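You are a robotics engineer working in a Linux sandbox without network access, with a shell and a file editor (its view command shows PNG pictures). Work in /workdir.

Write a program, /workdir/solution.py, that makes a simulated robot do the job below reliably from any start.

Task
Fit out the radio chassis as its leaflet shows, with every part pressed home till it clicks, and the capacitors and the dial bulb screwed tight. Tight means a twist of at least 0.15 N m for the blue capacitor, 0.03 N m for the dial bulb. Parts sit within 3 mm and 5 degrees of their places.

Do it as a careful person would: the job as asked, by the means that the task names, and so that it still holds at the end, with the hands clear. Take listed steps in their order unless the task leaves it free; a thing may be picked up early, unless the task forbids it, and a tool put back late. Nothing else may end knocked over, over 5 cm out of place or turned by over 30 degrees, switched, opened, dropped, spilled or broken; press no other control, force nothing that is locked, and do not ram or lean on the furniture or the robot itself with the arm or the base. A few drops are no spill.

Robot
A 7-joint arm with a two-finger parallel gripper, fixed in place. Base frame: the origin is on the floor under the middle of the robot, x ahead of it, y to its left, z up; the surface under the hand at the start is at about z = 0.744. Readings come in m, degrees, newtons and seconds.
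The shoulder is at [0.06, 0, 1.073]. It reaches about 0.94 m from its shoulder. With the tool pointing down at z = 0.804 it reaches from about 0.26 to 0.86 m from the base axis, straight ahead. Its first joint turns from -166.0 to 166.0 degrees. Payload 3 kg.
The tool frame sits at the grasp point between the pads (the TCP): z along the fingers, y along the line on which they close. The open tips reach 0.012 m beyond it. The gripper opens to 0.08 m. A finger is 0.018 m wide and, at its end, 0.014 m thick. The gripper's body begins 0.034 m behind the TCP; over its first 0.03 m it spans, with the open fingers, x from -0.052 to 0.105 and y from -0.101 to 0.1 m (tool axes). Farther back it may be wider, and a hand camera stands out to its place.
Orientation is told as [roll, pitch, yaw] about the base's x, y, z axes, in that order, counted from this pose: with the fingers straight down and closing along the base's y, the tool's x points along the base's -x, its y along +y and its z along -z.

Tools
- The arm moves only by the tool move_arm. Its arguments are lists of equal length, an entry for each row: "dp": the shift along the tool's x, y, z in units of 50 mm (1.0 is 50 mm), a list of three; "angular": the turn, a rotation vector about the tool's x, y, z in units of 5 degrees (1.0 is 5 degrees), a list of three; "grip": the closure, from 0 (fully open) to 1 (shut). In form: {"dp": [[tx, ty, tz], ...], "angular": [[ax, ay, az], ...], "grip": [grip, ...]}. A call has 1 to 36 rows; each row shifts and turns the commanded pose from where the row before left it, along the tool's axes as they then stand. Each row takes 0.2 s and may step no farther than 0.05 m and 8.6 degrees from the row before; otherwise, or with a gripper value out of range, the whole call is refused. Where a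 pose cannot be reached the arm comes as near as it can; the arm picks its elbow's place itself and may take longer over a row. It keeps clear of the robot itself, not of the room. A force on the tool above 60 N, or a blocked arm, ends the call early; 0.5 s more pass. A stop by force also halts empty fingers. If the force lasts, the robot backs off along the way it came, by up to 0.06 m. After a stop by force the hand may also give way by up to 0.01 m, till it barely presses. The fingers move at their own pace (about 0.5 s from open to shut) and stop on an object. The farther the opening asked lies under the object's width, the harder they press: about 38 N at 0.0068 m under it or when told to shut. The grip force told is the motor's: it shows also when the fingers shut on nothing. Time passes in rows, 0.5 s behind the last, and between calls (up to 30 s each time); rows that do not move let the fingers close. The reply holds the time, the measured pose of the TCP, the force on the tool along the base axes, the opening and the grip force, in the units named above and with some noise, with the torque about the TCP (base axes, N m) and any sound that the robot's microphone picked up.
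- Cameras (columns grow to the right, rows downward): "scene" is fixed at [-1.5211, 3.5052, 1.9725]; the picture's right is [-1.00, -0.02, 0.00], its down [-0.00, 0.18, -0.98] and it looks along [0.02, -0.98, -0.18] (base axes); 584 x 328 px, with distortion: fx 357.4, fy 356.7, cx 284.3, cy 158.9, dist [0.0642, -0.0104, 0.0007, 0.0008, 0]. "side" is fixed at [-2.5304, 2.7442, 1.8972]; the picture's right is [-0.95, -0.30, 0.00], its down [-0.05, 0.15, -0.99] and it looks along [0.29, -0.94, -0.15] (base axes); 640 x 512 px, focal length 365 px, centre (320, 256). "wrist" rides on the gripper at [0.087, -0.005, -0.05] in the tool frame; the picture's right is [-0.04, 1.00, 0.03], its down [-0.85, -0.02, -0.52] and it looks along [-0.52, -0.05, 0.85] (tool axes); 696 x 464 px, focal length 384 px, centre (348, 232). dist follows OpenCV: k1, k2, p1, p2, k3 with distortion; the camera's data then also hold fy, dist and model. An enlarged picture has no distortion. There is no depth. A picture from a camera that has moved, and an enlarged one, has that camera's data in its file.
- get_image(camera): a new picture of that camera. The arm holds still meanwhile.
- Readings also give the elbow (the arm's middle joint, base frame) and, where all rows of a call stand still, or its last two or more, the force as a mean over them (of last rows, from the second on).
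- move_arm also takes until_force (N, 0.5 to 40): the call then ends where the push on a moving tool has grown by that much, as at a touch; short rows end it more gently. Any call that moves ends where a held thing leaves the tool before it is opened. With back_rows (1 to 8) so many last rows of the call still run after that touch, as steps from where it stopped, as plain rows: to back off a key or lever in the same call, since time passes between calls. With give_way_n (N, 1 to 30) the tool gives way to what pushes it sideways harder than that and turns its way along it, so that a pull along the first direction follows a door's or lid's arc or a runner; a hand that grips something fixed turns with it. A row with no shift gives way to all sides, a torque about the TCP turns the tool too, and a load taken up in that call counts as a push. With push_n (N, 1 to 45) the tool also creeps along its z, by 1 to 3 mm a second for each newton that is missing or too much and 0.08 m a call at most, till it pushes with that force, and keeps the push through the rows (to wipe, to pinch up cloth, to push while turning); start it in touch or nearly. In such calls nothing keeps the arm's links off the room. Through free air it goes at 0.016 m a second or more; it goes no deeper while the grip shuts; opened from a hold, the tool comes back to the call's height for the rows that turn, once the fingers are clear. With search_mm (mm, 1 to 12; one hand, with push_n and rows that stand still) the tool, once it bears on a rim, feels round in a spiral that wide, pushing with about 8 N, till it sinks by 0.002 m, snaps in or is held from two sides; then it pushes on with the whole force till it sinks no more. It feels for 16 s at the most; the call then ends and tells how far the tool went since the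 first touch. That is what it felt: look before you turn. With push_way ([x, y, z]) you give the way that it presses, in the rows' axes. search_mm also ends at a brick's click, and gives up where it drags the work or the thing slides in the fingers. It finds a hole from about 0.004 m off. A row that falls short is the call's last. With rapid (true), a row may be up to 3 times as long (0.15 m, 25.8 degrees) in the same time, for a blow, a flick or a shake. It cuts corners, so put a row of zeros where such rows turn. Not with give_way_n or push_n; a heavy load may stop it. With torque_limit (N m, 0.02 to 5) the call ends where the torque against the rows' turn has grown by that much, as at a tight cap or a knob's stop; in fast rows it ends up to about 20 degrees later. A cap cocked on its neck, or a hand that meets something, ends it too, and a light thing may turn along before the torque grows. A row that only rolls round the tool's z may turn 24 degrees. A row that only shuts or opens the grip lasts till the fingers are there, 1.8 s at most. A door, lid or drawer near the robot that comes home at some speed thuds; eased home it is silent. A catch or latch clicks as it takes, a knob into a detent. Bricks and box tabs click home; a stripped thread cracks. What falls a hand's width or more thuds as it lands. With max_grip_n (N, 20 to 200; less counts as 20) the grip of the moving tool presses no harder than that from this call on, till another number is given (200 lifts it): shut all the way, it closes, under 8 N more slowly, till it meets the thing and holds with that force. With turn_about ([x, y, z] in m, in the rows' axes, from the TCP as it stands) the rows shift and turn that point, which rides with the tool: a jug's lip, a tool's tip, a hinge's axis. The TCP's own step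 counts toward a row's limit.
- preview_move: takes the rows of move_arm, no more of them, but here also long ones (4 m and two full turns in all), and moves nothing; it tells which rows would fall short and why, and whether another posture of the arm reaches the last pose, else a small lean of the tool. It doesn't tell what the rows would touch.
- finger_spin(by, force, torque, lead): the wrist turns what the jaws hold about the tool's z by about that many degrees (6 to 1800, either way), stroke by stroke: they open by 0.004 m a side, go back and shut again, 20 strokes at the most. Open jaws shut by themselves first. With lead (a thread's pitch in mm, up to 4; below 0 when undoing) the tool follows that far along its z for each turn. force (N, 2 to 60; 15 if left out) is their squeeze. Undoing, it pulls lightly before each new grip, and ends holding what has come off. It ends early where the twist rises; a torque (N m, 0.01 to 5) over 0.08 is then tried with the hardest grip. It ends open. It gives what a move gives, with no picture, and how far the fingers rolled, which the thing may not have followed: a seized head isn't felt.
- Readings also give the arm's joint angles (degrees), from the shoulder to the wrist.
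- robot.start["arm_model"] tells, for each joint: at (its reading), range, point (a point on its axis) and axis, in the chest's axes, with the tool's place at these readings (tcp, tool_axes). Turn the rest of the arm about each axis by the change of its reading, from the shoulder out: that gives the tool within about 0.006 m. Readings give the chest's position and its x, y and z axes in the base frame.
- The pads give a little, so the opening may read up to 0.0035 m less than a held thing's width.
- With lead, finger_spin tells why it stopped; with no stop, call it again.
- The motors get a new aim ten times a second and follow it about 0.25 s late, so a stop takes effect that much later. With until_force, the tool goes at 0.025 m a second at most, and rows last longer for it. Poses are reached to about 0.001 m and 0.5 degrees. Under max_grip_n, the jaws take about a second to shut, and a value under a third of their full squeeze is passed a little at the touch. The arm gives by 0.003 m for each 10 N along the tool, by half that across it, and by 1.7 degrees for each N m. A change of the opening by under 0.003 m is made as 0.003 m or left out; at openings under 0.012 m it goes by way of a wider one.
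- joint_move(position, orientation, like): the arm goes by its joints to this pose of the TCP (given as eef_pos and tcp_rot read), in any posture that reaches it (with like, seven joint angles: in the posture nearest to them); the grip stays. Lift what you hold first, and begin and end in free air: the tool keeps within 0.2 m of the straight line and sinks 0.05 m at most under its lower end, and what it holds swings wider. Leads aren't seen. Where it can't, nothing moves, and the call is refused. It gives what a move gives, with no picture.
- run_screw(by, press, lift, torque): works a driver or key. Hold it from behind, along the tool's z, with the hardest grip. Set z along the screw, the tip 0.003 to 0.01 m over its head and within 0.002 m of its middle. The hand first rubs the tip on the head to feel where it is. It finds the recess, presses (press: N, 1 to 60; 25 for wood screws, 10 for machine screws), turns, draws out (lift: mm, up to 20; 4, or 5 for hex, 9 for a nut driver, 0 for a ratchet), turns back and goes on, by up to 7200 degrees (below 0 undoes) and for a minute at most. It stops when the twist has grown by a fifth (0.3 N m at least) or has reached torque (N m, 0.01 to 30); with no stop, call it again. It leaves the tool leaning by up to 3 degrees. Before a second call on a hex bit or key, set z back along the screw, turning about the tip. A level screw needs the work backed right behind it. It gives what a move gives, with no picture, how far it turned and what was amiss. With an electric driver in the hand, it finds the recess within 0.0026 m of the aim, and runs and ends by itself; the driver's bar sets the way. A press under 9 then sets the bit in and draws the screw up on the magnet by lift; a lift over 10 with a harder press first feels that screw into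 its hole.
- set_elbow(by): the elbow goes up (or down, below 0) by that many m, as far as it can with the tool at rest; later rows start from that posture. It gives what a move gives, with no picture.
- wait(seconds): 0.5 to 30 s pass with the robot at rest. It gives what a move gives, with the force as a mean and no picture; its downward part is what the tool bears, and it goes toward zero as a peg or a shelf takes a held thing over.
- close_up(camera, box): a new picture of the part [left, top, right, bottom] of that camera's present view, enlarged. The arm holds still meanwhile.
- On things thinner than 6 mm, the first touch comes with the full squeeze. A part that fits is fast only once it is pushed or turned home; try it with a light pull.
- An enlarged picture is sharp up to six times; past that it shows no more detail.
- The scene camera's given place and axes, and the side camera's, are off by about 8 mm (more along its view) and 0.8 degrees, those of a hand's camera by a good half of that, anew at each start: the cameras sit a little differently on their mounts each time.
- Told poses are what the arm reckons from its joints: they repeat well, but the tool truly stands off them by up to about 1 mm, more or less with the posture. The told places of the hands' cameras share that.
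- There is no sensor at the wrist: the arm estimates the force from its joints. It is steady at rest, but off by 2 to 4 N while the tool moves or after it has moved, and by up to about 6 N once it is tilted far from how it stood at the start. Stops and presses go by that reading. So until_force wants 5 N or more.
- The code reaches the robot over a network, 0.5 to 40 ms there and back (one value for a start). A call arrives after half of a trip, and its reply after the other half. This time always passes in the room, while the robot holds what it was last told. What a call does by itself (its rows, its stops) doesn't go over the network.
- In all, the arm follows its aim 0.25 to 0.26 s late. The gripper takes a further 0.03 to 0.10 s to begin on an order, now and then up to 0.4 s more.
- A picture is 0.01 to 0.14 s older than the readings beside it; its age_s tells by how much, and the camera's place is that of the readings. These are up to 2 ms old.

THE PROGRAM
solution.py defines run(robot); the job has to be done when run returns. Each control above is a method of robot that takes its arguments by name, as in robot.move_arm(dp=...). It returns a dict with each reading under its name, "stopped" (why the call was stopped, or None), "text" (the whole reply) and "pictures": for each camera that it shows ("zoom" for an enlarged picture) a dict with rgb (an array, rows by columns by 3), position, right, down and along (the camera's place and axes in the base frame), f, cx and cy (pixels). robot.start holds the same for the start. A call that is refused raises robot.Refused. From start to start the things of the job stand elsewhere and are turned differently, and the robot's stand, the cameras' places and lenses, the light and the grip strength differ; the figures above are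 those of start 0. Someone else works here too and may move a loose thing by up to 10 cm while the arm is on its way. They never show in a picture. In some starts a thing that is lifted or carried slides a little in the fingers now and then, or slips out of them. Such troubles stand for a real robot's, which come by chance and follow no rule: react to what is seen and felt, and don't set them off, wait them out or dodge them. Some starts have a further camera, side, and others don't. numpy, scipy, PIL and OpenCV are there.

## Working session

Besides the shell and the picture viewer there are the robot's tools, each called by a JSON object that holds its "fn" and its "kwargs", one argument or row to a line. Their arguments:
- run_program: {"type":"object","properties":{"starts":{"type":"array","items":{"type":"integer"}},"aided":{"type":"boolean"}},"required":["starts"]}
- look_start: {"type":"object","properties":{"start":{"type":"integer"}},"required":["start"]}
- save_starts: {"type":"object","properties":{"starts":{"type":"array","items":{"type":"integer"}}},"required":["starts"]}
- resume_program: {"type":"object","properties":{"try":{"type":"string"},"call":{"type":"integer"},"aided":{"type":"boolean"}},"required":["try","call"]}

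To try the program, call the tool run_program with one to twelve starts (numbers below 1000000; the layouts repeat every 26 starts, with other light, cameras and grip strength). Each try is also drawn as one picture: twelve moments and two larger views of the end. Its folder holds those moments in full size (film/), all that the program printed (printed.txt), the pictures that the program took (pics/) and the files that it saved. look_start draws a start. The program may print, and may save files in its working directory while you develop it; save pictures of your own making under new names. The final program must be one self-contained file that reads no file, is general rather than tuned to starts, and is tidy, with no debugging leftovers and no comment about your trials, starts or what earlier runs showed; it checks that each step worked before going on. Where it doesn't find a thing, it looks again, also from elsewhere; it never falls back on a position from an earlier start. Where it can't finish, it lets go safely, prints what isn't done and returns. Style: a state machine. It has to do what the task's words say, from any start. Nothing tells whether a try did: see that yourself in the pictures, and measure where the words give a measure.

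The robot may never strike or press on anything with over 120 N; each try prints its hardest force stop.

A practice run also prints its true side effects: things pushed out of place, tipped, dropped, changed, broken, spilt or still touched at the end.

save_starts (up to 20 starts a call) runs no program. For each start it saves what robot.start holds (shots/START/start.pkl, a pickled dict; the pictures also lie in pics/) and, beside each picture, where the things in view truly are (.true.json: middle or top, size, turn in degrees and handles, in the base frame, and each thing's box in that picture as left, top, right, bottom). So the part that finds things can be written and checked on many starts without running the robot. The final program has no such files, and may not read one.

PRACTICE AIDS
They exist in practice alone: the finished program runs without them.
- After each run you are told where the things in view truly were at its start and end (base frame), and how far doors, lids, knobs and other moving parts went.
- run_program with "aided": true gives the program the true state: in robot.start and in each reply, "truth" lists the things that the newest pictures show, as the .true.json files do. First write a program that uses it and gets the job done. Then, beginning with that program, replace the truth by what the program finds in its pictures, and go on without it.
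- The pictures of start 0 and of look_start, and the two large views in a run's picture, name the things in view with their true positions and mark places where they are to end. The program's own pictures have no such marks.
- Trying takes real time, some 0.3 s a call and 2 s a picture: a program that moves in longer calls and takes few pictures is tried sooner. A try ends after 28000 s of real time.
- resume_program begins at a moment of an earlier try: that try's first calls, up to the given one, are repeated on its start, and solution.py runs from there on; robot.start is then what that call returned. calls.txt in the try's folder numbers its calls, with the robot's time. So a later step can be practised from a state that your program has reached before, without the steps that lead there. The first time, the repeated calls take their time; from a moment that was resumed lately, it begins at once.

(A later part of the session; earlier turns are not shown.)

{"fn": "run_program", "kwargs": {
  "starts": [96,44,92,83,91,85],
  "aided": true
}}

```text
start 96: the program ran to its end; ended at 1871 s after 1187 calls; force stops 0; side effects: none; picture: runs/038_start96/film.png
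truly, at the start (base frame, m): radio chassis middle [0.479, -0.117, 0.78], turned 161.0 degrees; red valve middle [0.473, 0.069, 0.746], turned 156.0 degrees; grey valve middle [0.793, 0.167, 0.746], turned -19.0 degrees; gold valve middle [0.521, 0.154, 0.746], turned -177.0 degrees; small glass valve middle [0.605, 0.186, 0.74], turned 125.0 degrees; small glass valve middle [0.783, -0.071, 0.74], turned 18.0 degrees; small glass valve middle [0.798, -0.202, 0.74], turned 102.0 degrees; screening can middle [0.408, -0.393, 0.746], turned -166.0 degrees; screening can middle [0.736, -0.156, 0.746], turned 2.0 degrees; screening can middle [0.331, -0.395, 0.746], turned -90.0 degrees; copper coil middle [0.715, -0.228, 0.746], turned 4.0 degrees; copper coil middle [0.729, -0.084, 0.746], turned -108.0 degrees; blue capacitor middle [0.736, -0.309, 0.744], turned -107.0 degrees; blue capacitor middle [0.591, -0.544, 0.744], turned -5.0 degrees; dial bulb middle [0.683, -0.308, 0.737], turned 57.0 degrees; white fuse middle [0.702, -0.44, 0.758], turned 83.0 degrees
truly, at the end (base frame, m): radio chassis middle [0.478, -0.117, 0.78], turned 161.0 degrees; grey valve middle [0.415, -0.162, 0.819], turned -71.0 degrees; gold valve middle [0.473, -0.116, 0.819], turned -90.0 degrees; small glass valve middle [0.498, -0.058, 0.806], turned -91.0 degrees; small glass valve middle [0.616, -0.098, 0.806], turned -82.0 degrees; small glass valve middle [0.38, -0.019, 0.806], turned -13.0 degrees; screening can middle [0.616, -0.098, 0.807], turned -88.0 degrees; screening can middle [0.498, -0.058, 0.807], turned -68.0 degrees; screening can middle [0.38, -0.019, 0.807], turned 121.0 degrees; copper coil middle [0.439, -0.038, 0.808], turned -90.0 degrees; copper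 coil middle [0.557, -0.078, 0.808], turned -62.0 degrees; blue capacitor middle [0.415, -0.096, 0.812], turned -78.0 degrees; blue capacitor middle [0.358, -0.077, 0.812], turned 49.0 degrees; dial bulb middle [0.529, -0.134, 0.794], turned 139.0 degrees; valve holder middle [0.669, 0.092, 0.738], turned -93.0 degrees; letter e block middle [0.55, 0.258, 0.741], turned -111.0 degrees
fuse: it is not seen between the fingers
press: the part does not click
press: the part does not click
All parts are fitted.

start 44: the program ran to its end; ended at 1925 s after 1239 calls; force stops 1, the hardest at 60 N; side effects: none; picture: runs/038_start44/film.png
truly, at the start (base frame, m): radio chassis middle [0.479, -0.117, 0.78], turned 161.0 degrees; red valve middle [0.474, 0.069, 0.746], turned 156.0 degrees; grey valve middle [0.794, 0.167, 0.746], turned -19.0 degrees; gold valve middle [0.521, 0.155, 0.746], turned -177.0 degrees; small glass valve middle [0.798, -0.202, 0.74], turned 102.0 degrees; screening can middle [0.408, -0.393, 0.746], turned -166.0 degrees; screening can middle [0.331, -0.395, 0.746], turned -90.0 degrees; copper coil middle [0.714, -0.228, 0.746], turned 4.0 degrees; blue capacitor middle [0.736, -0.309, 0.744], turned -107.0 degrees; blue capacitor middle [0.591, -0.544, 0.744], turned -5.0 degrees; dial bulb middle [0.683, -0.308, 0.737], turned 57.0 degrees; white fuse middle [0.702, -0.44, 0.758], turned 83.0 degrees; black aerial rod middle [0.754, -0.446, 0.758], turned 83.0 degrees
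truly, at the end (base frame, m): radio chassis middle [0.479, -0.117, 0.78], turned 161.0 degrees; grey valve middle [0.416, -0.162, 0.819], turned -94.0 degrees; gold valve middle [0.474, -0.116, 0.819], turned -72.0 degrees; small glass valve middle [0.499, -0.058, 0.806], turned -60.0 degrees; small glass valve middle [0.617, -0.099, 0.806], turned -88.0 degrees; small glass valve middle [0.381, -0.018, 0.806], turned -36.0 degrees; screening can middle [0.617, -0.099, 0.807], turned -24.0 degrees; screening can middle [0.499, -0.058, 0.807], turned -87.0 degrees; screening can middle [0.381, -0.018, 0.807], turned 120.0 degrees; copper coil middle [0.44, -0.038, 0.808], turned 7.0 degrees; copper coil middle [0.558, -0.078, 0.808], turned -55.0 degrees; blue capacitor middle [0.416, -0.096, 0.812], turned -56.0 degrees; blue capacitor middle [0.359, -0.076, 0.812], turned -28.0 degrees; valve holder middle [0.67, 0.092, 0.738], turned -93.0 degrees; letter e block middle [0.55, 0.258, 0.741], turned -111.0 degrees; letter b block middle [0.652, 0.234, 0.741], turned -101.0 degrees
pick: stopped in row 2: the held thing left the tool; the commanded pose is now the measured one
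press: the part does not click
press: the part does not click
All parts are fitted.

start 92: the program ran to its end; ended at 1806 s after 1105 calls; force stops 0; side effects: none; picture: runs/038_start92/film.png
truly, at the start (base frame, m): radio chassis middle [0.582, -0.019, 0.784], turned -105.0 degrees; red valve middle [0.737, -0.003, 0.75], turned -158.0 degrees; gold valve middle [0.775, 0.105, 0.75], turned -111.0 degrees; small glass valve middle [0.468, 0.255, 0.744], turned -169.0 degrees; small glass valve middle [0.564, 0.346, 0.744], turned 173.0 degrees; small glass valve middle [0.814, 0.335, 0.744], turned -33.0 degrees; screening can middle [0.651, 0.266, 0.775], turned 64.0 degrees; copper coil middle [0.425, 0.148, 0.75], turned 102.0 degrees; copper coil middle [0.478, 0.315, 0.75], turned 122.0 degrees; blue capacitor middle [0.854, -0.313, 0.748], turned 13.0 degrees; dial bulb middle [0.407, -0.035, 0.741], turned -133.0 degrees; white fuse middle [0.75, 0.221, 0.762], turned 81.0 degrees; black aerial rod middle [0.802, 0.212, 0.762], turned 81.0 degrees; letter e block middle [0.618, 0.394, 0.745], turned -78.0 degrees; parts holder middle [0.697, 0.23, 0.749], turned -99.0 degrees; letter l block middle [0.577, 0.476, 0.745], turned -122.0 degrees
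truly, at the end (base frame, m): radio chassis middle [0.581, -0.019, 0.784], turned -105.0 degrees; red valve middle [0.645, -0.024, 0.823], turned -20.0 degrees; grey valve middle [0.63, -0.079, 0.823], turned -107.0 degrees; gold valve middle [0.58, -0.024, 0.823], turned -92.0 degrees; small glass valve middle [0.521, -0.003, 0.81], turned -165.0 degrees; small glass valve middle [0.553, 0.117, 0.81], turned -138.0 degrees; screening can middle [0.553, 0.118, 0.811], turned -26.0 degrees; screening can middle [0.521, -0.003, 0.811], turned -168.0 degrees; screening can middle [0.489, -0.123, 0.811], turned -82.0 degrees; copper coil middle [0.505, -0.063, 0.812], turned -11.0 degrees; copper coil middle [0.537, 0.057, 0.812], turned -167.0 degrees; blue capacitor middle [0.564, -0.083, 0.816], turned 124.0 degrees; blue capacitor middle [0.549, -0.141, 0.816], turned 98.0 degrees; dial bulb middle [0.595, 0.033, 0.798], turned -38.0 degrees; white fuse middle [0.611, 0.091, 0.794], turned 75.0 degrees; black aerial rod middle [0.668, 0.064, 0.834], turned 75.0 degrees
press: the part does not click
press: the part does not click
All parts are fitted.

start 83: the program ran to its end; ended at 2267 s after 1437 calls; force stops 0; side effects: none; picture: runs/038_start83/film.png
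truly, at the start (base frame, m): radio chassis middle [0.415, 0.207, 0.787], turned 6.0 degrees; red valve middle [0.533, 0.4, 0.787], turned -73.0 degrees; gold valve middle [0.54, 0.531, 0.753], turned 4.0 degrees; screening can middle [0.391, -0.011, 0.752], turned 53.0 degrees; screening can middle [0.68, 0.106, 0.752], turned 95.0 degrees; screening can middle [0.401, 0.069, 0.752], turned -170.0 degrees; copper coil middle [0.65, 0.18, 0.752], turned 9.0 degrees; blue capacitor middle [0.879, -0.059, 0.75], turned -3.0 degrees; blue capacitor middle [0.602, 0.065, 0.75], turned -39.0 degrees; dial bulb middle [0.659, -0.147, 0.743], turned -41.0 degrees; white fuse middle [0.668, -0.052, 0.765], turned 104.0 degrees; black aerial rod middle [0.719, -0.039, 0.765], turned 104.0 degrees; parts holder middle [0.615, -0.066, 0.752], turned -76.0 degrees
truly, at the end (base frame, m): radio chassis middle [0.414, 0.205, 0.787], turned 6.0 degrees; red valve middle [0.396, 0.266, 0.826], turned -104.0 degrees; grey valve middle [0.453, 0.272, 0.826], turned -108.0 degrees; gold valve middle [0.419, 0.205, 0.827], turned 65.0 degrees; small glass valve middle [0.42, 0.142, 0.813], turned -25.0 degrees; small glass valve middle [0.545, 0.154, 0.813], turned -96.0 degrees; screening can middle [0.294, 0.13, 0.814], turned 0.0 degrees; screening can middle [0.42, 0.142, 0.814], turned -28.0 degrees; screening can middle [0.545, 0.154, 0.814], turned -48.0 degrees; copper coil middle [0.483, 0.148, 0.815], turned -60.0 degrees; copper coil middle [0.357, 0.136, 0.815], turned -10.0 degrees; blue capacitor middle [0.541, 0.217, 0.819], turned 96.0 degrees; blue capacitor middle [0.48, 0.211, 0.819], turned 33.0 degrees; dial bulb middle [0.36, 0.199, 0.8], turned 63.0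 degrees; black aerial rod middle [0.305, 0.257, 0.837], turned -175.0 degrees; parts holder middle [0.615, -0.066, 0.752], turned -76.0 degrees
pick: stopped in row 5: the held thing left the tool; the commanded pose is now the measured one
capacitor: it is not seen between the fingers
pick: the hand met something
pick: the hand met something
pick: stopped in row 5: the held thing left the tool; the commanded pose is now the measured one
press: the part does not click
press: the part does not click
press: the part does not click
press: the part does not click
press: the part does not click
insert: the part has not entered its seat
insert: the part has not entered its seat
insert: the part has not entered its seat
inspect: the arm fell short
inspect: the arm fell short
inspect: the arm fell short
press: the part does not click
press: the part does not click
All parts are fitted.

start 91: the program ran to its end; ended at 1539 s after 966 calls; force stops 0; side effects: none; picture: runs/038_start91/film.png
truly, at the start (base frame, m): radio chassis middle [0.578, 0.038, 0.793], turned -3.0 degrees; red valve middle [0.458, 0.27, 0.76], turned -125.0 degrees; grey valve middle [0.555, 0.32, 0.76], turned -166.0 degrees; gold valve middle [0.477, 0.346, 0.76], turned 142.0 degrees; small glass valve middle [0.535, 0.205, 0.78], turned 159.0 degrees; small glass valve middle [0.442, 0.196, 0.754], turned -132.0 degrees; small glass valve middle [0.767, 0.169, 0.754], turned 29.0 degrees; screening can middle [0.701, -0.127, 0.76], turned -167.0 degrees; screening can middle [0.842, -0.107, 0.76], turned 141.0 degrees; screening can middle [0.498, -0.161, 0.76], turned -72.0 degrees; copper coil middle [0.776, 0.394, 0.76], turned -44.0 degrees; copper coil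 middle [0.83, 0.321, 0.76], turned -51.0 degrees; blue capacitor middle [0.463, -0.266, 0.758], turned 109.0 degrees; blue capacitor middle [0.579, -0.348, 0.758], turned -81.0 degrees; dial bulb middle [0.776, -0.335, 0.751], turned -81.0 degrees; white fuse middle [0.759, -0.218, 0.772], turned 112.0 degrees
truly, at the end (base frame, m): radio chassis middle [0.671, 0.1, 0.801], turned -57.0 degrees; gold valve middle [0.465, 0.364, 0.76], turned 127.0 degrees; screening can middle [0.701, -0.127, 0.76], turned -167.0 degrees; screening can middle [0.842, -0.107, 0.76], turned 141.0 degrees; screening can middle [0.498, -0.161, 0.76], turned -72.0 degrees; blue capacitor middle [0.472, -0.375, 0.778], turned 141.0 degrees; parts holder middle [0.711, -0.237, 0.759], turned -68.0 degrees
screw: the part does not screw home
insert: the chassis is not seen
insert: the chassis is not seen
insert: stopped in row 4: the held thing left the tool; the commanded pose is now the measured one
insert: the chassis is not seen
insert: the chassis is not seen
insert: the chassis is not seen
insert: the chassis is not seen
insert: the chassis is not seen
insert: the chassis is not seen
insert: the chassis is not seen
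insert: the chassis is not seen
set_down: stopped in row 21: the held thing left the tool; the commanded pose is now the measured one
insert: the chassis is not seen
insert: the chassis is not seen
insert: the chassis is not seen
insert: the chassis is not seen
insert: the chassis is not seen
insert: the chassis is not seen
insert: the chassis is not seen
insert: the chassis is not seen
insert: the chassis is not seen
insert: the chassis is not seen
insert: the chassis is not seen
insert: the chassis is not seen
pick: stopped in row 4: the held thing left the tool; the commanded pose is now the measured one
insert: the chassis is not seen
insert: the chassis is not seen
insert: the chassis is not seen
insert: the chassis is not seen
insert: the chassis is not seen
insert: the chassis is not seen
insert: the chassis is not seen
insert: the chassis is not seen
insert: the chassis is not seen
insert: the chassis is not seen
insert: the chassis is not seen
Not fitted: capacitor, capacitor, gold valve, grey valve, red valve, glass valve, glass valve, glass valve, coil, coil, screening can, screening can, screening can

start 85: the program ran to its end; ended at 2041 s after 1277 calls; force stops 0; side effects: none; picture: runs/038_start85/film.png
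truly, at the start (base frame, m): radio chassis middle [0.644, -0.126, 0.795], turned 80.0 degrees; red valve middle [0.504, 0.174, 0.762], turned 106.0 degrees; gold valve middle [0.822, 0.029, 0.762], turned -112.0 degrees; grey valve middle [0.566, 0.18, 0.762], turned 98.0 degrees; small glass valve middle [0.585, 0.259, 0.756], turned 139.0 degrees; small glass valve middle [0.527, 0.038, 0.756], turned 44.0 degrees; small glass valve middle [0.518, 0.107, 0.756], turned 129.0 degrees; screening can middle [0.462, -0.286, 0.762], turned 57.0 degrees; screening can middle [0.438, -0.41, 0.762], turned 162.0 degrees; copper coil middle [0.537, 0.269, 0.761], turned 142.0 degrees; copper coil middle [0.502, -0.101, 0.761], turned 167.0 degrees; blue capacitor middle [0.382, -0.278, 0.76], turned 154.0 degrees; blue capacitor middle [0.783, -0.274, 0.76], turned -151.0 degrees; dial bulb middle [0.463, -0.215, 0.753], turned 122.0 degrees; white fuse middle [0.672, -0.377, 0.774], turned 90.0 degrees; black aerial rod middle [0.722, -0.377, 0.774], turned 90.0 degrees
truly, at the end (base frame, m): radio chassis middle [0.644, -0.125, 0.795], turned 80.0 degrees; red valve middle [0.582, -0.127, 0.833], turned -170.0 degrees; gold valve middle [0.591, -0.073, 0.833], turned -108.0 degrees; grey valve middle [0.644, -0.121, 0.833], turned -157.0 degrees; small glass valve middle [0.723, -0.017, 0.82], turned -43.0 degrees; screening can middle [0.703, -0.135, 0.821], turned -97.0 degrees; screening can middle [0.723, -0.017, 0.821], turned -25.0 degrees; copper coil middle [0.713, -0.076, 0.822], turned 165.0 degrees; blue capacitor middle [0.654, -0.062, 0.826], turned -100.0 degrees; blue capacitor middle [0.664, -0.005, 0.826], turned 22.0 degrees; dial bulb middle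 [0.635, -0.176, 0.808], turned 29.0 degrees; black aerial rod middle [0.568, -0.213, 0.842], turned 80.0 degrees; radio leaflet middle [0.944, -0.156, 0.889], turned -99.0 degrees; valve holder middle [0.708, 0.139, 0.754], turned -99.0 degrees; letter b block middle [0.692, 0.262, 0.757], turned -121.0 degrees; red locking wedge middle [0.792, 0.261, 0.763], turned -78.0 degrees
press: the part does not click
press: the part does not click
press: the part does not click
press: the part does not click
press: the part does not click
All parts are fitted.
```

```bash
cd /workdir; cat dev/brief.sh; dev/brief.sh 038 140
```

```text
#!/bin/bash
# usage: brief.sh RUN : unusual events of each start
cd /workdir; for f in runs/$1_start*/log.txt; do echo "== $f"; awk '/^\[/{st=$1" "$2" "$3" "$5" "$6" "$7; n[$5]++} /!!|MISSING|limit at|chassis False|sight check.* s0\.[012]|sight pick.* s0\.[01]|saw.* s0\.(1|2[0-4])|slid ([3-9]|[0-9][0-9])/{print st" |"$0} /END/{print} END{for(k in n) printf "%s:%d ",k,n[k]; print ""}' $f | sed 's/  */ /g; s/T \[[^]]*\]//; s/mean force: \[[^]]*\]//; s/; the commanded pose is now the measured one//' | cut -c1-${2:-170}; done
== runs/038_start44/log.txt
[400s #234 p60 INSERT fuse | chassis False moved [0. 0. 0.] 0.0 err [ 0.3 -0.7]
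[824s #423 p97 PICK gold valve | !! SETBACK stopped in row 2: the held thing left the tool [0.529 0.179 0.773] [ 2. 41. 28. 111. -44. 72. -1
[836s #433 p98 SEARCH gold valve | MISSING {'red valve': 1}
[1468s #917 p185 INSPECT coil | MISSING {'coil': 1}
[1670s #1060 p213 PRESS screening can | !! SETBACK the part does not click [ 0.617 -0.098 0.832] [ -13. 25. 3. 124. -2. 31. -112.]
[1678s #1066 p213 INSERT screening can | #1077 move_arm {'until_force': 7} [498.7 -58.6 833.1] F [0.3, -0.8, 0.4]  w 0.0305 | stopped in row
[1694s #1077 p215 PRESS screening can | !! SETBACK the part does not click [ 0.499 -0.058 0.832] [ -12. 11. 4. 148. -2. 21. -110.]
[1925s #1239 p241 cpu78] END 292 []
SET_DOWN:22 READ:1 RECOVER:3 INSPECT:40 SCREW:3 PICK:39 SEARCH:3 CHECK:16 END:1 INSERT:18 OVERLOOK:1 SURVEY:1 FINISH:1 PRESS:15 
== runs/038_start83/log.txt
[407s #252 p63 PICK capacitor | !! SETBACK stopped in row 5: the held thing left the tool [0.614 0.048 0.798] [ -8. 42. 5. 100. 25. 71. 18.]
[443s #280 p70 PICK capacitor | sight pick capacitor s0.00 tilt 90 (true 90) err [75.4 3.2 -1.5] off [-0.3 0.1 -0. ]
[1037s #598 p127 INSERT glass valve | chassis False moved [0. 0. 0.] 0.0 err [0.1 0. ]
[1058s #615 p129 CHECK glass valve | chassis False moved [0. 0. 0.] 0.0 err [0.1 0. ]
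[1071s #625 p132 PICK glass valve | !! SETBACK the hand met something [0.651 0.584 0.765] [ 48. 71. -6. 56. 20. 35. -31.]
[1093s #639 p135 PICK glass valve | !! SETBACK the hand met something [0.647 0.584 0.764] [ 57. 78. -16. 46. -24. 48. -81.]
[1334s #811 p164 PICK coil | !! SETBACK stopped in row 5: the held thing left the tool [0.415 0.375 0.8 ] [ 68. 32. -10. 122. -52. 55. -14.]
[1596s #1004 p199 INSERT screening can | chassis False moved [0. 0. 0.] 0.0 err [-0.3 -0.5]
[1596s #1004 p199 INSERT screening can | chassis False moved [0. 0. 0.] 0.0 err [-0.3 0. ]
[1628s #1024 p204 PRESS screening can | !! SETBACK the part does not click [0.296 0.132 0.841] [ 24. -3. 12. 162. -16. 48. -194.]
[1653s #1041 p206 PRESS screening can | !! SETBACK the part does not click [0.421 0.14 0.841] [ 13. 8. 1. 148. 36. 45. -150.]
[1676s #1058 p208 PRESS screening can | !! SETBACK the part does not click [0.546 0.153 0.839] [ 9. 22. 2. 126. 35. 49. -140.]
[1689s #1068 p208 INSERT screening can | chassis False moved [0. 0. 0.] 0.0 err [-0.4 -0.6]
[1689s #1068 p208 INSERT screening can | chassis False moved [0. 0. 0.] 0.0 err [-0.3 0. ]
[1717s #1088 p213 PRESS screening can | !! SETBACK the part does not click [0.297 0.129 0.844] [ 11. -5. 10. 163. 25. 48. -164.]
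[1867s #1191 p228 PRESS screening can | !! SETBACK the part does not click [0.546 0.154 0.839] [ 32. 18. -13. 136. 10. 27. -53.]
[1875s #1197 p228 INSERT screening can | !! SETBACK the part has not entered its seat [0.295 0.13 0.926] [ 75. -63. -63. 174. -60. 65. 6.]
[1914s #1213 p230 INSERT screening can | !! SETBACK the part has not entered its seat [0.295 0.129 0.907] [ 75. -54. -64. 174. -59. 58. -86.
[1951s #1229 p232 INSERT screening can | !! SETBACK the part has not entered its seat [0.295 0.129 0.906] [ 76. -56. -66. 174. -61. 59. -85.
[2001s #1254 p235 INSPECT screening can | !! SETBACK the arm fell short [0.351 0.413 0.937] [ 164. -44. -92. 140. -100. 85. -36.]
[2006s #1257 p235 INSPECT screening can | !! SETBACK the arm fell short [0.369 0.416 0.926] [ 164. -94. -89. 144. -141. 125. -51.]
[2009s #1259 p235 INSPECT screening can | !! SETBACK the arm fell short [0.372 0.388 0.91 ] [ 164. -84. -104. 151. -163. 130. -56.]
[2038s #1278 p238 INSERT screening can | chassis False moved [0. 0. 0.] 0.0 err [ 0. -0.5]
[2038s #1278 p238 INSERT screening can | chassis False moved [0. 0. 0.] 0.0 err [-0.1 -0.1]
[2069s #1299 p243 PRESS screening can | !! SETBACK the part does not click [0.297 0.129 0.842] [ 46. -5. -25. 164. 21. 46. -160.]
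[2093s #1316 p245 PRESS screening can | !! SETBACK the part does not click [0.546 0.153 0.84 ] [ 33. 24. -22. 125. 45. 54. -146.]
[2107s #1326 p245 INSERT screening can | chassis False moved [0. 0. 0.] 0.0 err [-0.4 -0.7]
[2107s #1326 p245 INSERT screening can | chassis False moved [0. 0. 0.] 0.0 err [-0.1 -0.1]
[2144s #1354 p250 CHECK screening can | chassis False moved [0. 0. 0.] 0.0 err [ 0.1 -0.5]
[2267s #1437 p264 cpu90] END 265 []
SET_DOWN:21 READ:1 RECOVER:17 INSPECT:45 SCREW:3 PICK:42 SEARCH:2 CHECK:16 END:1 INSERT:26 OVERLOOK:1 SURVEY:1 FINISH:1 PRESS:20 
== runs/038_start85/log.txt
[1662s #1011 p195 PRESS screening can | !! SETBACK the part does not click [ 0.684 -0.254 0.847] [ -8. 39. -16. 98. 15. 45. -55.]
[1686s #1028 p197 PRESS screening can | !! SETBACK the part does not click [ 0.705 -0.135 0.848] [ 1. 36. -14. 103. 13. 42. -44.]
[1711s #1045 p199 PRESS screening can | !! SETBACK the part does not click [ 0.724 -0.017 0.846] [ -6. 37. 4. 99. -2. 45. -135.]
[1741s #1066 p201 PRESS screening can | !! SETBACK the part does not click [ 0.683 -0.254 0.845] [-10. 38. -14. 99. 15. 43. -55.]
[1891s #1170 p216 PRESS screening can | !! SETBACK the part does not click [ 0.723 -0.017 0.846] [ -7. 37. 7. 101. -6. 43. -131.]
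[2041s #1277 p232 cpu74] END 280 []
SET_DOWN:23 READ:1 RECOVER:5 INSPECT:39 SCREW:3 PICK:39 CHECK:16 END:1 INSERT:21 OVERLOOK:1 SURVEY:1 FINISH:1 PRESS:18 
== runs/038_start91/log.txt
[377s #229 p59 CHECK fuse | chassis False moved [0. 0. 0.] 0.0 err [ 0.4 -0.1]
[486s #308 p75 SCREW capacitor | !! SETBACK the part does not screw home [0.64 0.034 0.857] [ -36. 31. 40. 119. -31. 40. -206.]
[634s #313 p75 INSERT capacitor | chassis False moved [0. 0. 0.] 0.0 err [-11. 0.3]
[634s #313 p75 INSERT capacitor | chassis False moved [0. 0. 0.] 0.0 err [ 58. -56.7]
[634s #313 p75 INSERT capacitor | chassis False moved [0. 0. 0.] 0.0 err [60.3 -8.6]
[634s #313 p75 INSERT capacitor | chassis False moved [0. 0. 0.] 0.0 err [161.3 27.2]
[634s #313 p75 INSERT capacitor | !! SETBACK the chassis is not seen [0.53 0.09 0.997] [-14. -5. 34. 137. -38. 55. -48.]
[650s #324 p78 INSERT capacitor | held capacitor s0.38 tilt 11 (true 4) err [-4.9 1.1 -9.1] | prior [ 0.2 1.7 -11.8] slid 12.4
[650s #324 p78 INSERT capacitor | chassis False moved [0. 0. 0.] 0.0 err [-26. -45.7]
[650s #324 p78 INSERT capacitor | chassis False moved [0. 0. 0.] 0.0 err [ 42. -60.7]
[650s #324 p78 INSERT capacitor | chassis False moved [0. 0. 0.] 0.0 err [ 91.9 -58.1]
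[650s #324 p78 INSERT capacitor | chassis False moved [0. 0. 0.] 0.0 err [104.1 -36.4]
[650s #324 p78 INSERT capacitor | !! SETBACK the chassis is not seen [0.544 0.09 1. ] [ -9. 1. 29. 129. -34. 64. -39.]
[663s #334 p81 INSERT capacitor | chassis False moved [0. 0. 0.] 0.0 err [-51. -55.7]
[663s #334 p81 INSERT capacitor | !! SETBACK stopped in row 4: the held thing left the tool [0.631 0.061 0.95 ] [-12. 22. 25. 107. -27. 71. 
[670s #339 p82 SEARCH capacitor | MISSING {'capacitor': 1, 'glass valve': 1}
[683s #351 p86 SEARCH capacitor | MISSING {'capacitor': 1, 'grey valve': 1, 'glass valve': 1}
[697s #363 p90 SEARCH capacitor | MISSING {'capacitor': 1}
[712s #375 p94 INSPECT capacitor | MISSING {'capacitor': 1}
[747s #395 p97 INSPECT capacitor | MISSING {'capacitor': 1}
[778s #418 p101 INSPECT capacitor | MISSING {'capacitor': 1}
[798s #433 p104 INSERT capacitor | held capacitor s0.66 tilt 8 (true 8) err [ 1.6 -0.1 -0.2] | prior [-1.9 -1.1 0.6] slid 8.4
[798s #433 p104 INSERT capacitor | chassis False moved [0. 0. 0.] 0.0 err [-43. -82.7]
[798s #433 p104 INSERT capacitor | chassis False moved [0. 0. 0.] 0.0 err [-44. -83.7]
[798s #433 p104 INSERT capacitor | chassis False moved [0. 0. 0.] 0.0 err [0.4 0.3]
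[798s #433 p104 INSERT capacitor | chassis False moved [0. 0. 0.] 0.0 err [ 1.6 -0.1]
[798s #433 p104 INSERT capacitor | !! SETBACK the chassis is not seen [0.543 0.09 0.999] [ -9. 1. 29. 129. -33. 64. -38.]
[814s #444 p107 INSERT capacitor | chassis False moved [0. 0. 0.] 0.0 err [-57. -80.7]
[814s #444 p107 INSERT capacitor | chassis False moved [0. 0. 0.] 0.0 err [-57. -80.7]
[814s #444 p107 INSERT capacitor | chassis False moved [0. 0. 0.] 0.0 err [ 0.6 -0.3]
[814s #444 p107 INSERT capacitor | chassis False moved [0. 0. 0.] 0.0 err [3.8 1.3]
[814s #444 p107 INSERT capacitor | !! SETBACK the chassis is not seen [0.53 0.09 0.997] [ -9. -5. 30. 137. -38. 55. -48.]
[827s #454 p110 INSERT capacitor | chassis False moved [0. 0. 0.] 0.0 err [-57. -80.7]
[827s #454 p110 INSERT capacitor | chassis False moved [0. 0. 0.] 0.0 err [-57. -80.7]
[827s #454 p110 INSERT capacitor | chassis False moved [0. 0. 0.] 0.0 err [ 0.8 -0.3]
[827s #454 p110 INSERT capacitor | chassis False moved [0. 0. 0.] 0.0 err [3.4 0.9]
[827s #454 p110 INSERT capacitor | !! SETBACK the chassis is not seen [0.543 0.091 1. ] [ -6. 1. 26. 129. -33. 64. -38.]
[840s #464 p113 INSERT capacitor | chassis False moved [0. 0. 0.] 0.0 err [-57. -80.7]
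[840s #464 p113 INSERT capacitor | chassis False moved [0. 0. 0.] 0.0 err [-57. -80.7]
[840s #464 p113 INSERT capacitor | chassis False moved [0. 0. 0.] 0.0 err [ 0.7 -0.5]
[840s #464 p113 INSERT capacitor | chassis False moved [0. 0. 0.] 0.0 err [3.6 0.8]
[840s #464 p113 INSERT capacitor | !! SETBACK the chassis is not seen [0.542 0.091 0.999] [ -3. 1. 23. 129. -33. 64. -39.]
[866s #481 p117 INSPECT capacitor | MISSING {'capacitor': 1}
[884s #495 p120 INSERT capacitor | chassis False moved [0. 0. 0.] 0.0 err [-67. -78.7]
[884s #495 p120 INSERT capacitor | chassis False moved [0. 0. 0.] 0.0 err [-67. -78.7]
[884s #495 p120 INSERT capacitor | chassis False moved [0. 0. 0.] 0.0 err [ 1.1 -0.1]
[884s #495 p120 INSERT capacitor | chassis False moved [0. 0. 0.] 0.0 err [ 1.9 -0.3]
[884s #495 p120 INSERT capacitor | !! SETBACK the chassis is not seen [0.543 0.091 0.999] [ 4. 1. 16. 129. -33. 64. -39.]
[900s #506 p123 INSERT capacitor | chassis False moved [0. 0. 0.] 0.0 err [-70. -78.7]
[900s #506 p123 INSERT capacitor | chassis False moved [0. 0. 0.] 0.0 err [-70. -78.7]
[900s #506 p123 INSERT capacitor | chassis False moved [0. 0. 0.] 0.0 err [1.1 0.3]
[900s #506 p123 INSERT capacitor | chassis False moved [0. 0. 0.] 0.0 err [ 1.9 -0.3]
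[900s #506 p123 INSERT capacitor | !! SETBACK the chassis is not seen [0.557 0.088 1.001] [ 5. 6. 13. 122. -28. 70. -30.]
[913s #516 p126 INSERT capacitor | chassis False moved [0. 0. 0.] 0.0 err [-70. -78.7]
[913s #516 p126 INSERT capacitor | chassis False moved [0. 0. 0.] 0.0 err [-70. -78.7]
[913s #516 p126 INSERT capacitor | chassis False moved [0. 0. 0.] 0.0 err [0.5 0.2]
[913s #516 p126 INSERT capacitor | chassis False moved [0. 0. 0.] 0.0 err [ 1.2 -0.7]
[913s #516 p126 INSERT capacitor | !! SETBACK the chassis is not seen [0.557 0.088 1.001] [ 6. 5. 12. 122. -27. 70. -31.]
[926s #526 p129 INSERT capacitor | chassis False moved [0. 0. 0.] 0.0 err [-71. -78.7]
[926s #526 p129 INSERT capacitor | chassis False moved [0. 0. 0.] 0.0 err [-71. -78.7]
[926s #526 p129 INSERT capacitor | chassis False moved [0. 0. 0.] 0.0 err [ 0.6 -1.2]
[926s #526 p129 INSERT capacitor | chassis False moved [0. 0. 0.] 0.0 err [ 1.2 -0.6]
[926s #526 p129 INSERT capacitor | !! SETBACK the chassis is not seen [0.557 0.088 1.001] [ 7. 6. 11. 122. -27. 70. -30.]
[939s #536 p132 SET_DOWN capacitor | !! SETBACK stopped in row 21: the held thing left the tool [ 0.532 -0.364 0.865] [-29. 25. -9. 117. 7. 
[947s #539 p132 SEARCH capacitor | MISSING {'capacitor': 1}
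[960s #551 p136 INSPECT capacitor | MISSING {'capacitor': 1}
[991s #573 p140 INSPECT capacitor | MISSING {'capacitor': 1}
[1013s #588 p143 INSERT capacitor | chassis False moved [0. 0. 0.] 0.0 err [-71. -78.7]
[1013s #588 p143 INSERT capacitor | chassis False moved [0. 0. 0.] 0.0 err [-71. -78.7]
[1013s #588 p143 INSERT capacitor | chassis False moved [0. 0. 0.] 0.0 err [1.2 0.3]
[1013s #588 p143 INSERT capacitor | chassis False moved [0. 0. 0.] 0.0 err [ 3.7 -0.3]
[1013s #588 p143 INSERT capacitor | !! SETBACK the chassis is not seen [0.543 0.091 0.999] [ 2. 1. 18. 129. -33. 64. -38.]
[1028s #599 p146 INSERT capacitor | chassis False moved [0. 0. 0.] 0.0 err [-71. -78.7]
[1028s #599 p146 INSERT capacitor | chassis False moved [0. 0. 0.] 0.0 err [-71. -78.7]
[1028s #599 p146 INSERT capacitor | chassis False moved [0. 0. 0.] 0.0 err [1.2 0.1]
[1028s #599 p146 INSERT capacitor | chassis False moved [0. 0. 0.] 0.0 err [ 3.7 -0.3]
[1028s #599 p146 INSERT capacitor | !! SETBACK the chassis is not seen [0.544 0.09 0.999] [ 2. 1. 18. 129. -33. 64. -38.]
[1042s #609 p149 INSERT capacitor | chassis False moved [0. 0. 0.] 0.0 err [-71. -78.7]
[1042s #609 p149 INSERT capacitor | chassis False moved [0. 0. 0.] 0.0 err [-71. -78.7]
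[1042s #609 p149 INSERT capacitor | chassis False moved [0. 0. 0.] 0.0 err [1.1 0. ]
[1042s #609 p149 INSERT capacitor | chassis False moved [0. 0. 0.] 0.0 err [ 3.4 -0.1]
[1042s #609 p149 INSERT capacitor | !! SETBACK the chassis is not seen [0.543 0.091 0.999] [ 1. 1. 19. 129. -33. 64. -39.]
[1055s #619 p152 INSERT capacitor | chassis False moved [0. 0. 0.] 0.0 err [-71. -78.7]
[1055s #619 p152 INSERT capacitor | chassis False moved [0. 0. 0.] 0.0 err [-71. -78.7]
[1055s #619 p152 INSERT capacitor | chassis False moved [0. 0. 0.] 0.0 err [1. 0.2]
[1055s #619 p152 INSERT capacitor | chassis False moved [0. 0. 0.] 0.0 err [ 3.5 -0.2]
[1055s #619 p152 INSERT capacitor | !! SETBACK the chassis is not seen [0.543 0.09 0.999] [ 2. 1. 18. 129. -33. 64. -39.]
[1081s #636 p156 INSPECT capacitor | MISSING {'capacitor': 1}
[1099s #650 p159 INSERT capacitor | chassis False moved [0. 0. 0.] 0.0 err [-71. -78.7]
[1099s #650 p159 INSERT capacitor | chassis False moved [0. 0. 0.] 0.0 err [-71. -78.7]
[1099s #650 p159 INSERT capacitor | chassis False moved [0. 0. 0.] 0.0 err [1.2 0.2]
[1099s #650 p159 INSERT capacitor | chassis False moved [0. 0. 0.] 0.0 err [ 3.5 -0.1]
[1099s #650 p159 INSERT capacitor | !! SETBACK the chassis is not seen [0.543 0.09 0.999] [ 6. 1. 15. 129. -34. 64. -38.]
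[1115s #661 p162 INSERT capacitor | chassis False moved [0. 0. 0.] 0.0 err [-71. -78.7]
[1115s #661 p162 INSERT capacitor | chassis False moved [0. 0. 0.] 0.0 err [-71. -78.7]
[1115s #661 p162 INSERT capacitor | chassis False moved [0. 0. 0.] 0.0 err [1.3 0.1]
[1115s #661 p162 INSERT capacitor | chassis False moved [0. 0. 0.] 0.0 err [3.6 0.1]
[1115s #661 p162 INSERT capacitor | !! SETBACK the chassis is not seen [0.543 0.09 1. ] [ 6. 1. 14. 129. -33. 64. -39.]
[1128s #671 p165 INSERT capacitor | chassis False moved [0. 0. 0.] 0.0 err [-71. -78.7]
[1128s #671 p165 INSERT capacitor | chassis False moved [0. 0. 0.] 0.0 err [-71. -78.7]
[1128s #671 p165 INSERT capacitor | chassis False moved [0. 0. 0.] 0.0 err [ 1. -0.1]
[1128s #671 p165 INSERT capacitor | chassis False moved [0. 0. 0.] 0.0 err [ 3.8 -0.4]
[1128s #671 p165 INSERT capacitor | !! SETBACK the chassis is not seen [0.543 0.09 0.998] [ 6. 1. 14. 129. -34. 64. -38.]
[1141s #681 p168 INSERT capacitor | chassis False moved [0. 0. 0.] 0.0 err [-71. -78.7]
[1141s #681 p168 INSERT capacitor | chassis False moved [0. 0. 0.] 0.0 err [-71. -78.7]
[1141s #681 p168 INSERT capacitor | chassis False moved [0. 0. 0.] 0.0 err [0.9 0.3]
[1141s #681 p168 INSERT capacitor | chassis False moved [0. 0. 0.] 0.0 err [ 3.6 -0.1]
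[1141s #681 p168 INSERT capacitor | !! SETBACK the chassis is not seen [0.543 0.091 0.999] [ 6. 1. 14. 129. -33. 64. -39.]
[1168s #699 p172 INSPECT capacitor | MISSING {'capacitor': 1}
[1185s #713 p175 INSERT capacitor | chassis False moved [0. 0. 0.] 0.0 err [-71. -78.7]
[1185s #713 p175 INSERT capacitor | chassis False moved [0. 0. 0.] 0.0 err [-71. -78.7]
[1185s #713 p175 INSERT capacitor | chassis False moved [0. 0. 0.] 0.0 err [1.2 0.1]
[1185s #713 p175 INSERT capacitor | chassis False moved [0. 0. 0.] 0.0 err [ 3.8 -0.1]
[1185s #713 p175 INSERT capacitor | !! SETBACK the chassis is not seen [0.543 0.091 0.998] [ 7. 1. 13. 129. -34. 64. -38.]
[1200s #724 p178 INSERT capacitor | chassis False moved [0. 0. 0.] 0.0 err [-71. -78.7]
[1200s #724 p178 INSERT capacitor | chassis False moved [0. 0. 0.] 0.0 err [-71. -78.7]
[1200s #724 p178 INSERT capacitor | chassis False moved [0. 0. 0.] 0.0 err [ 1.2 -0. ]
[1200s #724 p178 INSERT capacitor | chassis False moved [0. 0. 0.] 0.0 err [ 3.6 -0.2]
[1200s #724 p178 INSERT capacitor | !! SETBACK the chassis is not seen [0.543 0.09 0.999] [ 7. 1. 13. 129. -33. 64. -39.]
[1213s #734 p181 INSERT capacitor | chassis False moved [0. 0. 0.] 0.0 err [-71. -78.7]
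[1213s #734 p181 INSERT capacitor | chassis False moved [0. 0. 0.] 0.0 err [-71. -78.7]
[1213s #734 p181 INSERT capacitor | chassis False moved [0. 0. 0.] 0.0 err [ 1.4 -0. ]
[1213s #734 p181 INSERT capacitor | chassis False moved [0. 0. 0.] 0.0 err [ 3.6 -0.2]
[1213s #734 p181 INSERT capacitor | !! SETBACK the chassis is not seen [0.543 0.091 1. ] [ 7. 1. 13. 129. -33. 64. -38.]
[1227s #744 p184 INSERT capacitor | chassis False moved [0. 0. 0.] 0.0 err [-71. -78.7]
[1227s #744 p184 INSERT capacitor | chassis False moved [0. 0. 0.] 0.0 err [-71. -78.7]
[1227s #744 p184 INSERT capacitor | chassis False moved [0. 0. 0.] 0.0 err [ 1.1 -0.1]
[1227s #744 p184 INSERT capacitor | chassis False moved [0. 0. 0.] 0.0 err [ 3.6 -0.1]
[1227s #744 p184 INSERT capacitor | !! SETBACK the chassis is not seen [0.543 0.091 1. ] [ 7. 1. 13. 129. -34. 64. -38.]
[1253s #761 p188 INSPECT capacitor | MISSING {'capacitor': 1}
[1261s #767 p190 PICK capacitor | !! SETBACK stopped in row 4: the held thing left the tool [ 0.507 -0.399 0.843] [-29. 28. -13. 117. 10. 36
[1275s #777 p191 SEARCH capacitor | MISSING {'capacitor': 1}
[1289s #789 p195 INSPECT capacitor | MISSING {'capacitor': 1}
[1306s #803 p198 INSERT capacitor | chassis False moved [0. 0. 0.] 0.0 err [-71. -78.7]
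[1306s #803 p198 INSERT capacitor | chassis False moved [0. 0. 0.] 0.0 err [-71. -78.7]
[1306s #803 p198 INSERT capacitor | chassis False moved [0. 0. 0.] 0.0 err [1. 0.1]
[1306s #803 p198 INSERT capacitor | chassis False moved [0. 0. 0.] 0.0 err [3.1 0.6]
[1306s #803 p198 INSERT capacitor | !! SETBACK the chassis is not seen [0.529 0.09 0.996] [ 2. -4. 19. 137. -39. 56. -47.]
[1322s #814 p201 INSERT capacitor | chassis False moved [0. 0. 0.] 0.0 err [-71. -78.7]
[1322s #814 p201 INSERT capacitor | chassis False moved [0. 0. 0.] 0.0 err [-71. -78.7]
[1322s #814 p201 INSERT capacitor | chassis False moved [0. 0. 0.] 0.0 err [1.1 0.2]
[1322s #814 p201 INSERT capacitor | chassis False moved [0. 0. 0.] 0.0 err [ 3.5 -0.1]
[1322s #814 p201 INSERT capacitor | !! SETBACK the chassis is not seen [0.543 0.091 1. ] [ 4. 1. 17. 129. -34. 64. -38.]
[1335s #824 p204 INSERT capacitor | chassis False moved [0. 0. 0.] 0.0 err [-71. -78.7]
[1335s #824 p204 INSERT capacitor | chassis False moved [0. 0. 0.] 0.0 err [-71. -78.7]
[1335s #824 p204 INSERT capacitor | chassis False moved [0. 0. 0.] 0.0 err [1.8 0.8]
[1335s #824 p204 INSERT capacitor | chassis False moved [0. 0. 0.] 0.0 err [2.8 0.1]
[1335s #824 p204 INSERT capacitor | !! SETBACK the chassis is not seen [0.557 0.088 1. ] [ 5. 6. 14. 122. -27. 71. -30.]
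[1348s #834 p207 INSERT capacitor | chassis False moved [0. 0. 0.] 0.0 err [-71. -78.7]
[1348s #834 p207 INSERT capacitor | chassis False moved [0. 0. 0.] 0.0 err [-71. -78.7]
[1348s #834 p207 INSERT capacitor | chassis False moved [0. 0. 0.] 0.0 err [2.1 0.3]
[1348s #834 p207 INSERT capacitor | chassis False moved [0. 0. 0.] 0.0 err [2.4 0.2]
[1348s #834 p207 INSERT capacitor | !! SETBACK the chassis is not seen [0.556 0.088 1.002] [ 6. 6. 13. 122. -27. 71. -31.]
[1373s #851 p211 INSPECT capacitor | MISSING {'capacitor': 1}
[1392s #865 p214 INSERT capacitor | held capacitor s0.62 tilt 7 (true 5) err [ 0.9 -0.3 -2.2] | prior [-2.4 -0.9 0. ] slid 7.0
[1392s #865 p214 INSERT capacitor | chassis False moved [0. 0. 0.] 0.0 err [-94. -62.7]
[1392s #865 p214 INSERT capacitor | chassis False moved [0. 0. 0.] 0.0 err [-94. -62.7]
[1392s #865 p214 INSERT capacitor | chassis False moved [0. 0. 0.] 0.0 err [1.1 0.2]
[1392s #865 p214 INSERT capacitor | chassis False moved [0. 0. 0.] 0.0 err [3.5 1.8]
[1392s #865 p214 INSERT capacitor | !! SETBACK the chassis is not seen [0.584 0.007 1.005] [ -2. 10. -4. 114. 20. 75. 26.]
[1409s #876 p217 INSERT capacitor | chassis False moved [0. 0. 0.] 0.0 err [-94. -62.7]
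[1409s #876 p217 INSERT capacitor | chassis False moved [0. 0. 0.] 0.0 err [-94. -62.7]
[1409s #876 p217 INSERT capacitor | chassis False moved [0. 0. 0.] 0.0 err [ 0.9 -0.1]
[1409s #876 p217 INSERT capacitor | chassis False moved [0. 0. 0.] 0.0 err [3.5 0.8]
[1409s #876 p217 INSERT capacitor | !! SETBACK the chassis is not seen [0.543 0.09 0.999] [ 11. 1. 9. 129. -33. 64. -39.]
[1424s #886 p220 INSERT capacitor | held capacitor s0.75 tilt 2 (true 2) err [ 1. -0.4 -0.1] | prior [ 2.2 -0.8 -2.5] slid 3.3
[1424s #886 p220 INSERT capacitor | chassis False moved [0. 0. 0.] 0.0 err [-94. -62.7]
[1424s #886 p220 INSERT capacitor | chassis False moved [0. 0. 0.] 0.0 err [-94. -62.7]
[1424s #886 p220 INSERT capacitor | chassis False moved [0. 0. 0.] 0.0 err [1. 0.]
[1424s #886 p220 INSERT capacitor | chassis False moved [0. 0. 0.] 0.0 err [4. 1.4]
[1424s #886 p220 INSERT capacitor | !! SETBACK the chassis is not seen [0.529 0.09 0.997] [ 8. -4. 12. 137. -40. 56. -46.]
[1437s #896 p223 INSERT capacitor | chassis False moved [0. 0. 0.] 0.0 err [-94. -62.7]
[1437s #896 p223 INSERT capacitor | chassis False moved [0. 0. 0.] 0.0 err [-94. -62.7]
[1437s #896 p223 INSERT capacitor | chassis False moved [0. 0. 0.] 0.0 err [0.9 0. ]
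[1437s #896 p223 INSERT capacitor | chassis False moved [0. 0. 0.] 0.0 err [3.4 0.8]
[1437s #896 p223 INSERT capacitor | !! SETBACK the chassis is not seen [0.544 0.09 1. ] [ 10. 1. 10. 129. -33. 64. -39.]
[1463s #913 p227 INSPECT capacitor | MISSING {'capacitor': 1}
[1481s #927 p230 INSERT capacitor | chassis False moved [0. 0. 0.] 0.0 err [-94. -62.7]
[1481s #927 p230 INSERT capacitor | chassis False moved [0. 0. 0.] 0.0 err [-94. -62.7]
[1481s #927 p230 INSERT capacitor | chassis False moved [0. 0. 0.] 0.0 err [0.9 0.3]
[1481s #927 p230 INSERT capacitor | chassis False moved [0. 0. 0.] 0.0 err [2.6 0. ]
[1481s #927 p230 INSERT capacitor | !! SETBACK the chassis is not seen [0.543 0.091 0.999] [ 12. 1. 8. 129. -33. 64. -38.]
[1496s #938 p233 INSERT capacitor | chassis False moved [0. 0. 0.] 0.0 err [-94. -62.7]
[1496s #938 p233 INSERT capacitor | chassis False moved [0. 0. 0.] 0.0 err [-94. -62.7]
[1496s #938 p233 INSERT capacitor | chassis False moved [0. 0. 0.] 0.0 err [ 0.9 -0.1]
[1496s #938 p233 INSERT capacitor | chassis False moved [0. 0. 0.] 0.0 err [2.9 0.9]
[1496s #938 p233 INSERT capacitor | !! SETBACK the chassis is not seen [0.543 0.091 0.999] [ 13. 1. 7. 129. -33. 64. -38.]
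[1510s #948 p236 INSERT capacitor | chassis False moved [0. 0. 0.] 0.0 err [-94. -62.7]
[1510s #948 p236 INSERT capacitor | chassis False moved [0. 0. 0.] 0.0 err [-94. -62.7]
[1510s #948 p236 INSERT capacitor | chassis False moved [0. 0. 0.] 0.0 err [ 1.3 -0.3]
[1510s #948 p236 INSERT capacitor | chassis False moved [0. 0. 0.] 0.0 err [3. 0.6]
[1510s #948 p236 INSERT capacitor | !! SETBACK the chassis is not seen [0.543 0.091 0.999] [ 14. 1. 6. 129. -33. 63. -39.]
[1538s #966 p240 cpu150] END 291 ['capacitor', 'capacitor', 'gold valve', 'grey valve', 'red valve', 'glass valve', 'glass valve', 'glass va
SET_DOWN:14 READ:1 RECOVER:37 INSPECT:19 SCREW:2 PICK:19 SEARCH:5 CHECK:3 END:1 INSERT:38 OVERLOOK:1 SURVEY:1 FINISH:1 PRESS:2 
== runs/038_start92/log.txt
[1502s #892 p173 INSERT coil | chassis False moved [0. 0. 0.] 0.0 err [0.1 0.3]
[1565s #938 p181 PRESS screening can | !! SETBACK the part does not click [0.554 0.118 0.837] [ -0. 18. 13. 136. -7. 27. -116.]
[1590s #955 p183 PRESS screening can | !! SETBACK the part does not click [ 0.521 -0.004 0.837] [ -8. 12. 7. 145. -2. 22. -23.]
[1806s #1105 p209 cpu68] END 272 []
SET_DOWN:20 READ:1 RECOVER:2 INSPECT:36 SCREW:3 PICK:36 CHECK:16 END:1 INSERT:18 OVERLOOK:1 SURVEY:1 FINISH:1 PRESS:15 
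== runs/038_start96/log.txt
[392s #226 p59 PICK fuse | sight pick fuse s0.01 tilt 90 (true 47) err [-42.3 49.9 -0.9] off [ 0.4 -0.1 -0.1]
[398s #230 p60 INSPECT fuse | MISSING {'fuse': 1}
[1624s #1014 p202 PRESS screening can | !! SETBACK the part does not click [ 0.616 -0.098 0.832] [ -13. 25. 2. 124. -2. 31. -112.]
[1646s #1031 p204 PRESS screening can | !! SETBACK the part does not click [ 0.498 -0.058 0.833] [ -12. 11. 4. 148. -2. 21. -110.]
[1871s #1187 p230 cpu75] END 292 []
SET_DOWN:22 READ:1 RECOVER:2 INSPECT:40 SCREW:3 PICK:39 SEARCH:1 CHECK:16 END:1 INSERT:18 OVERLOOK:1 SURVEY:1 FINISH:1 PRESS:15 
```

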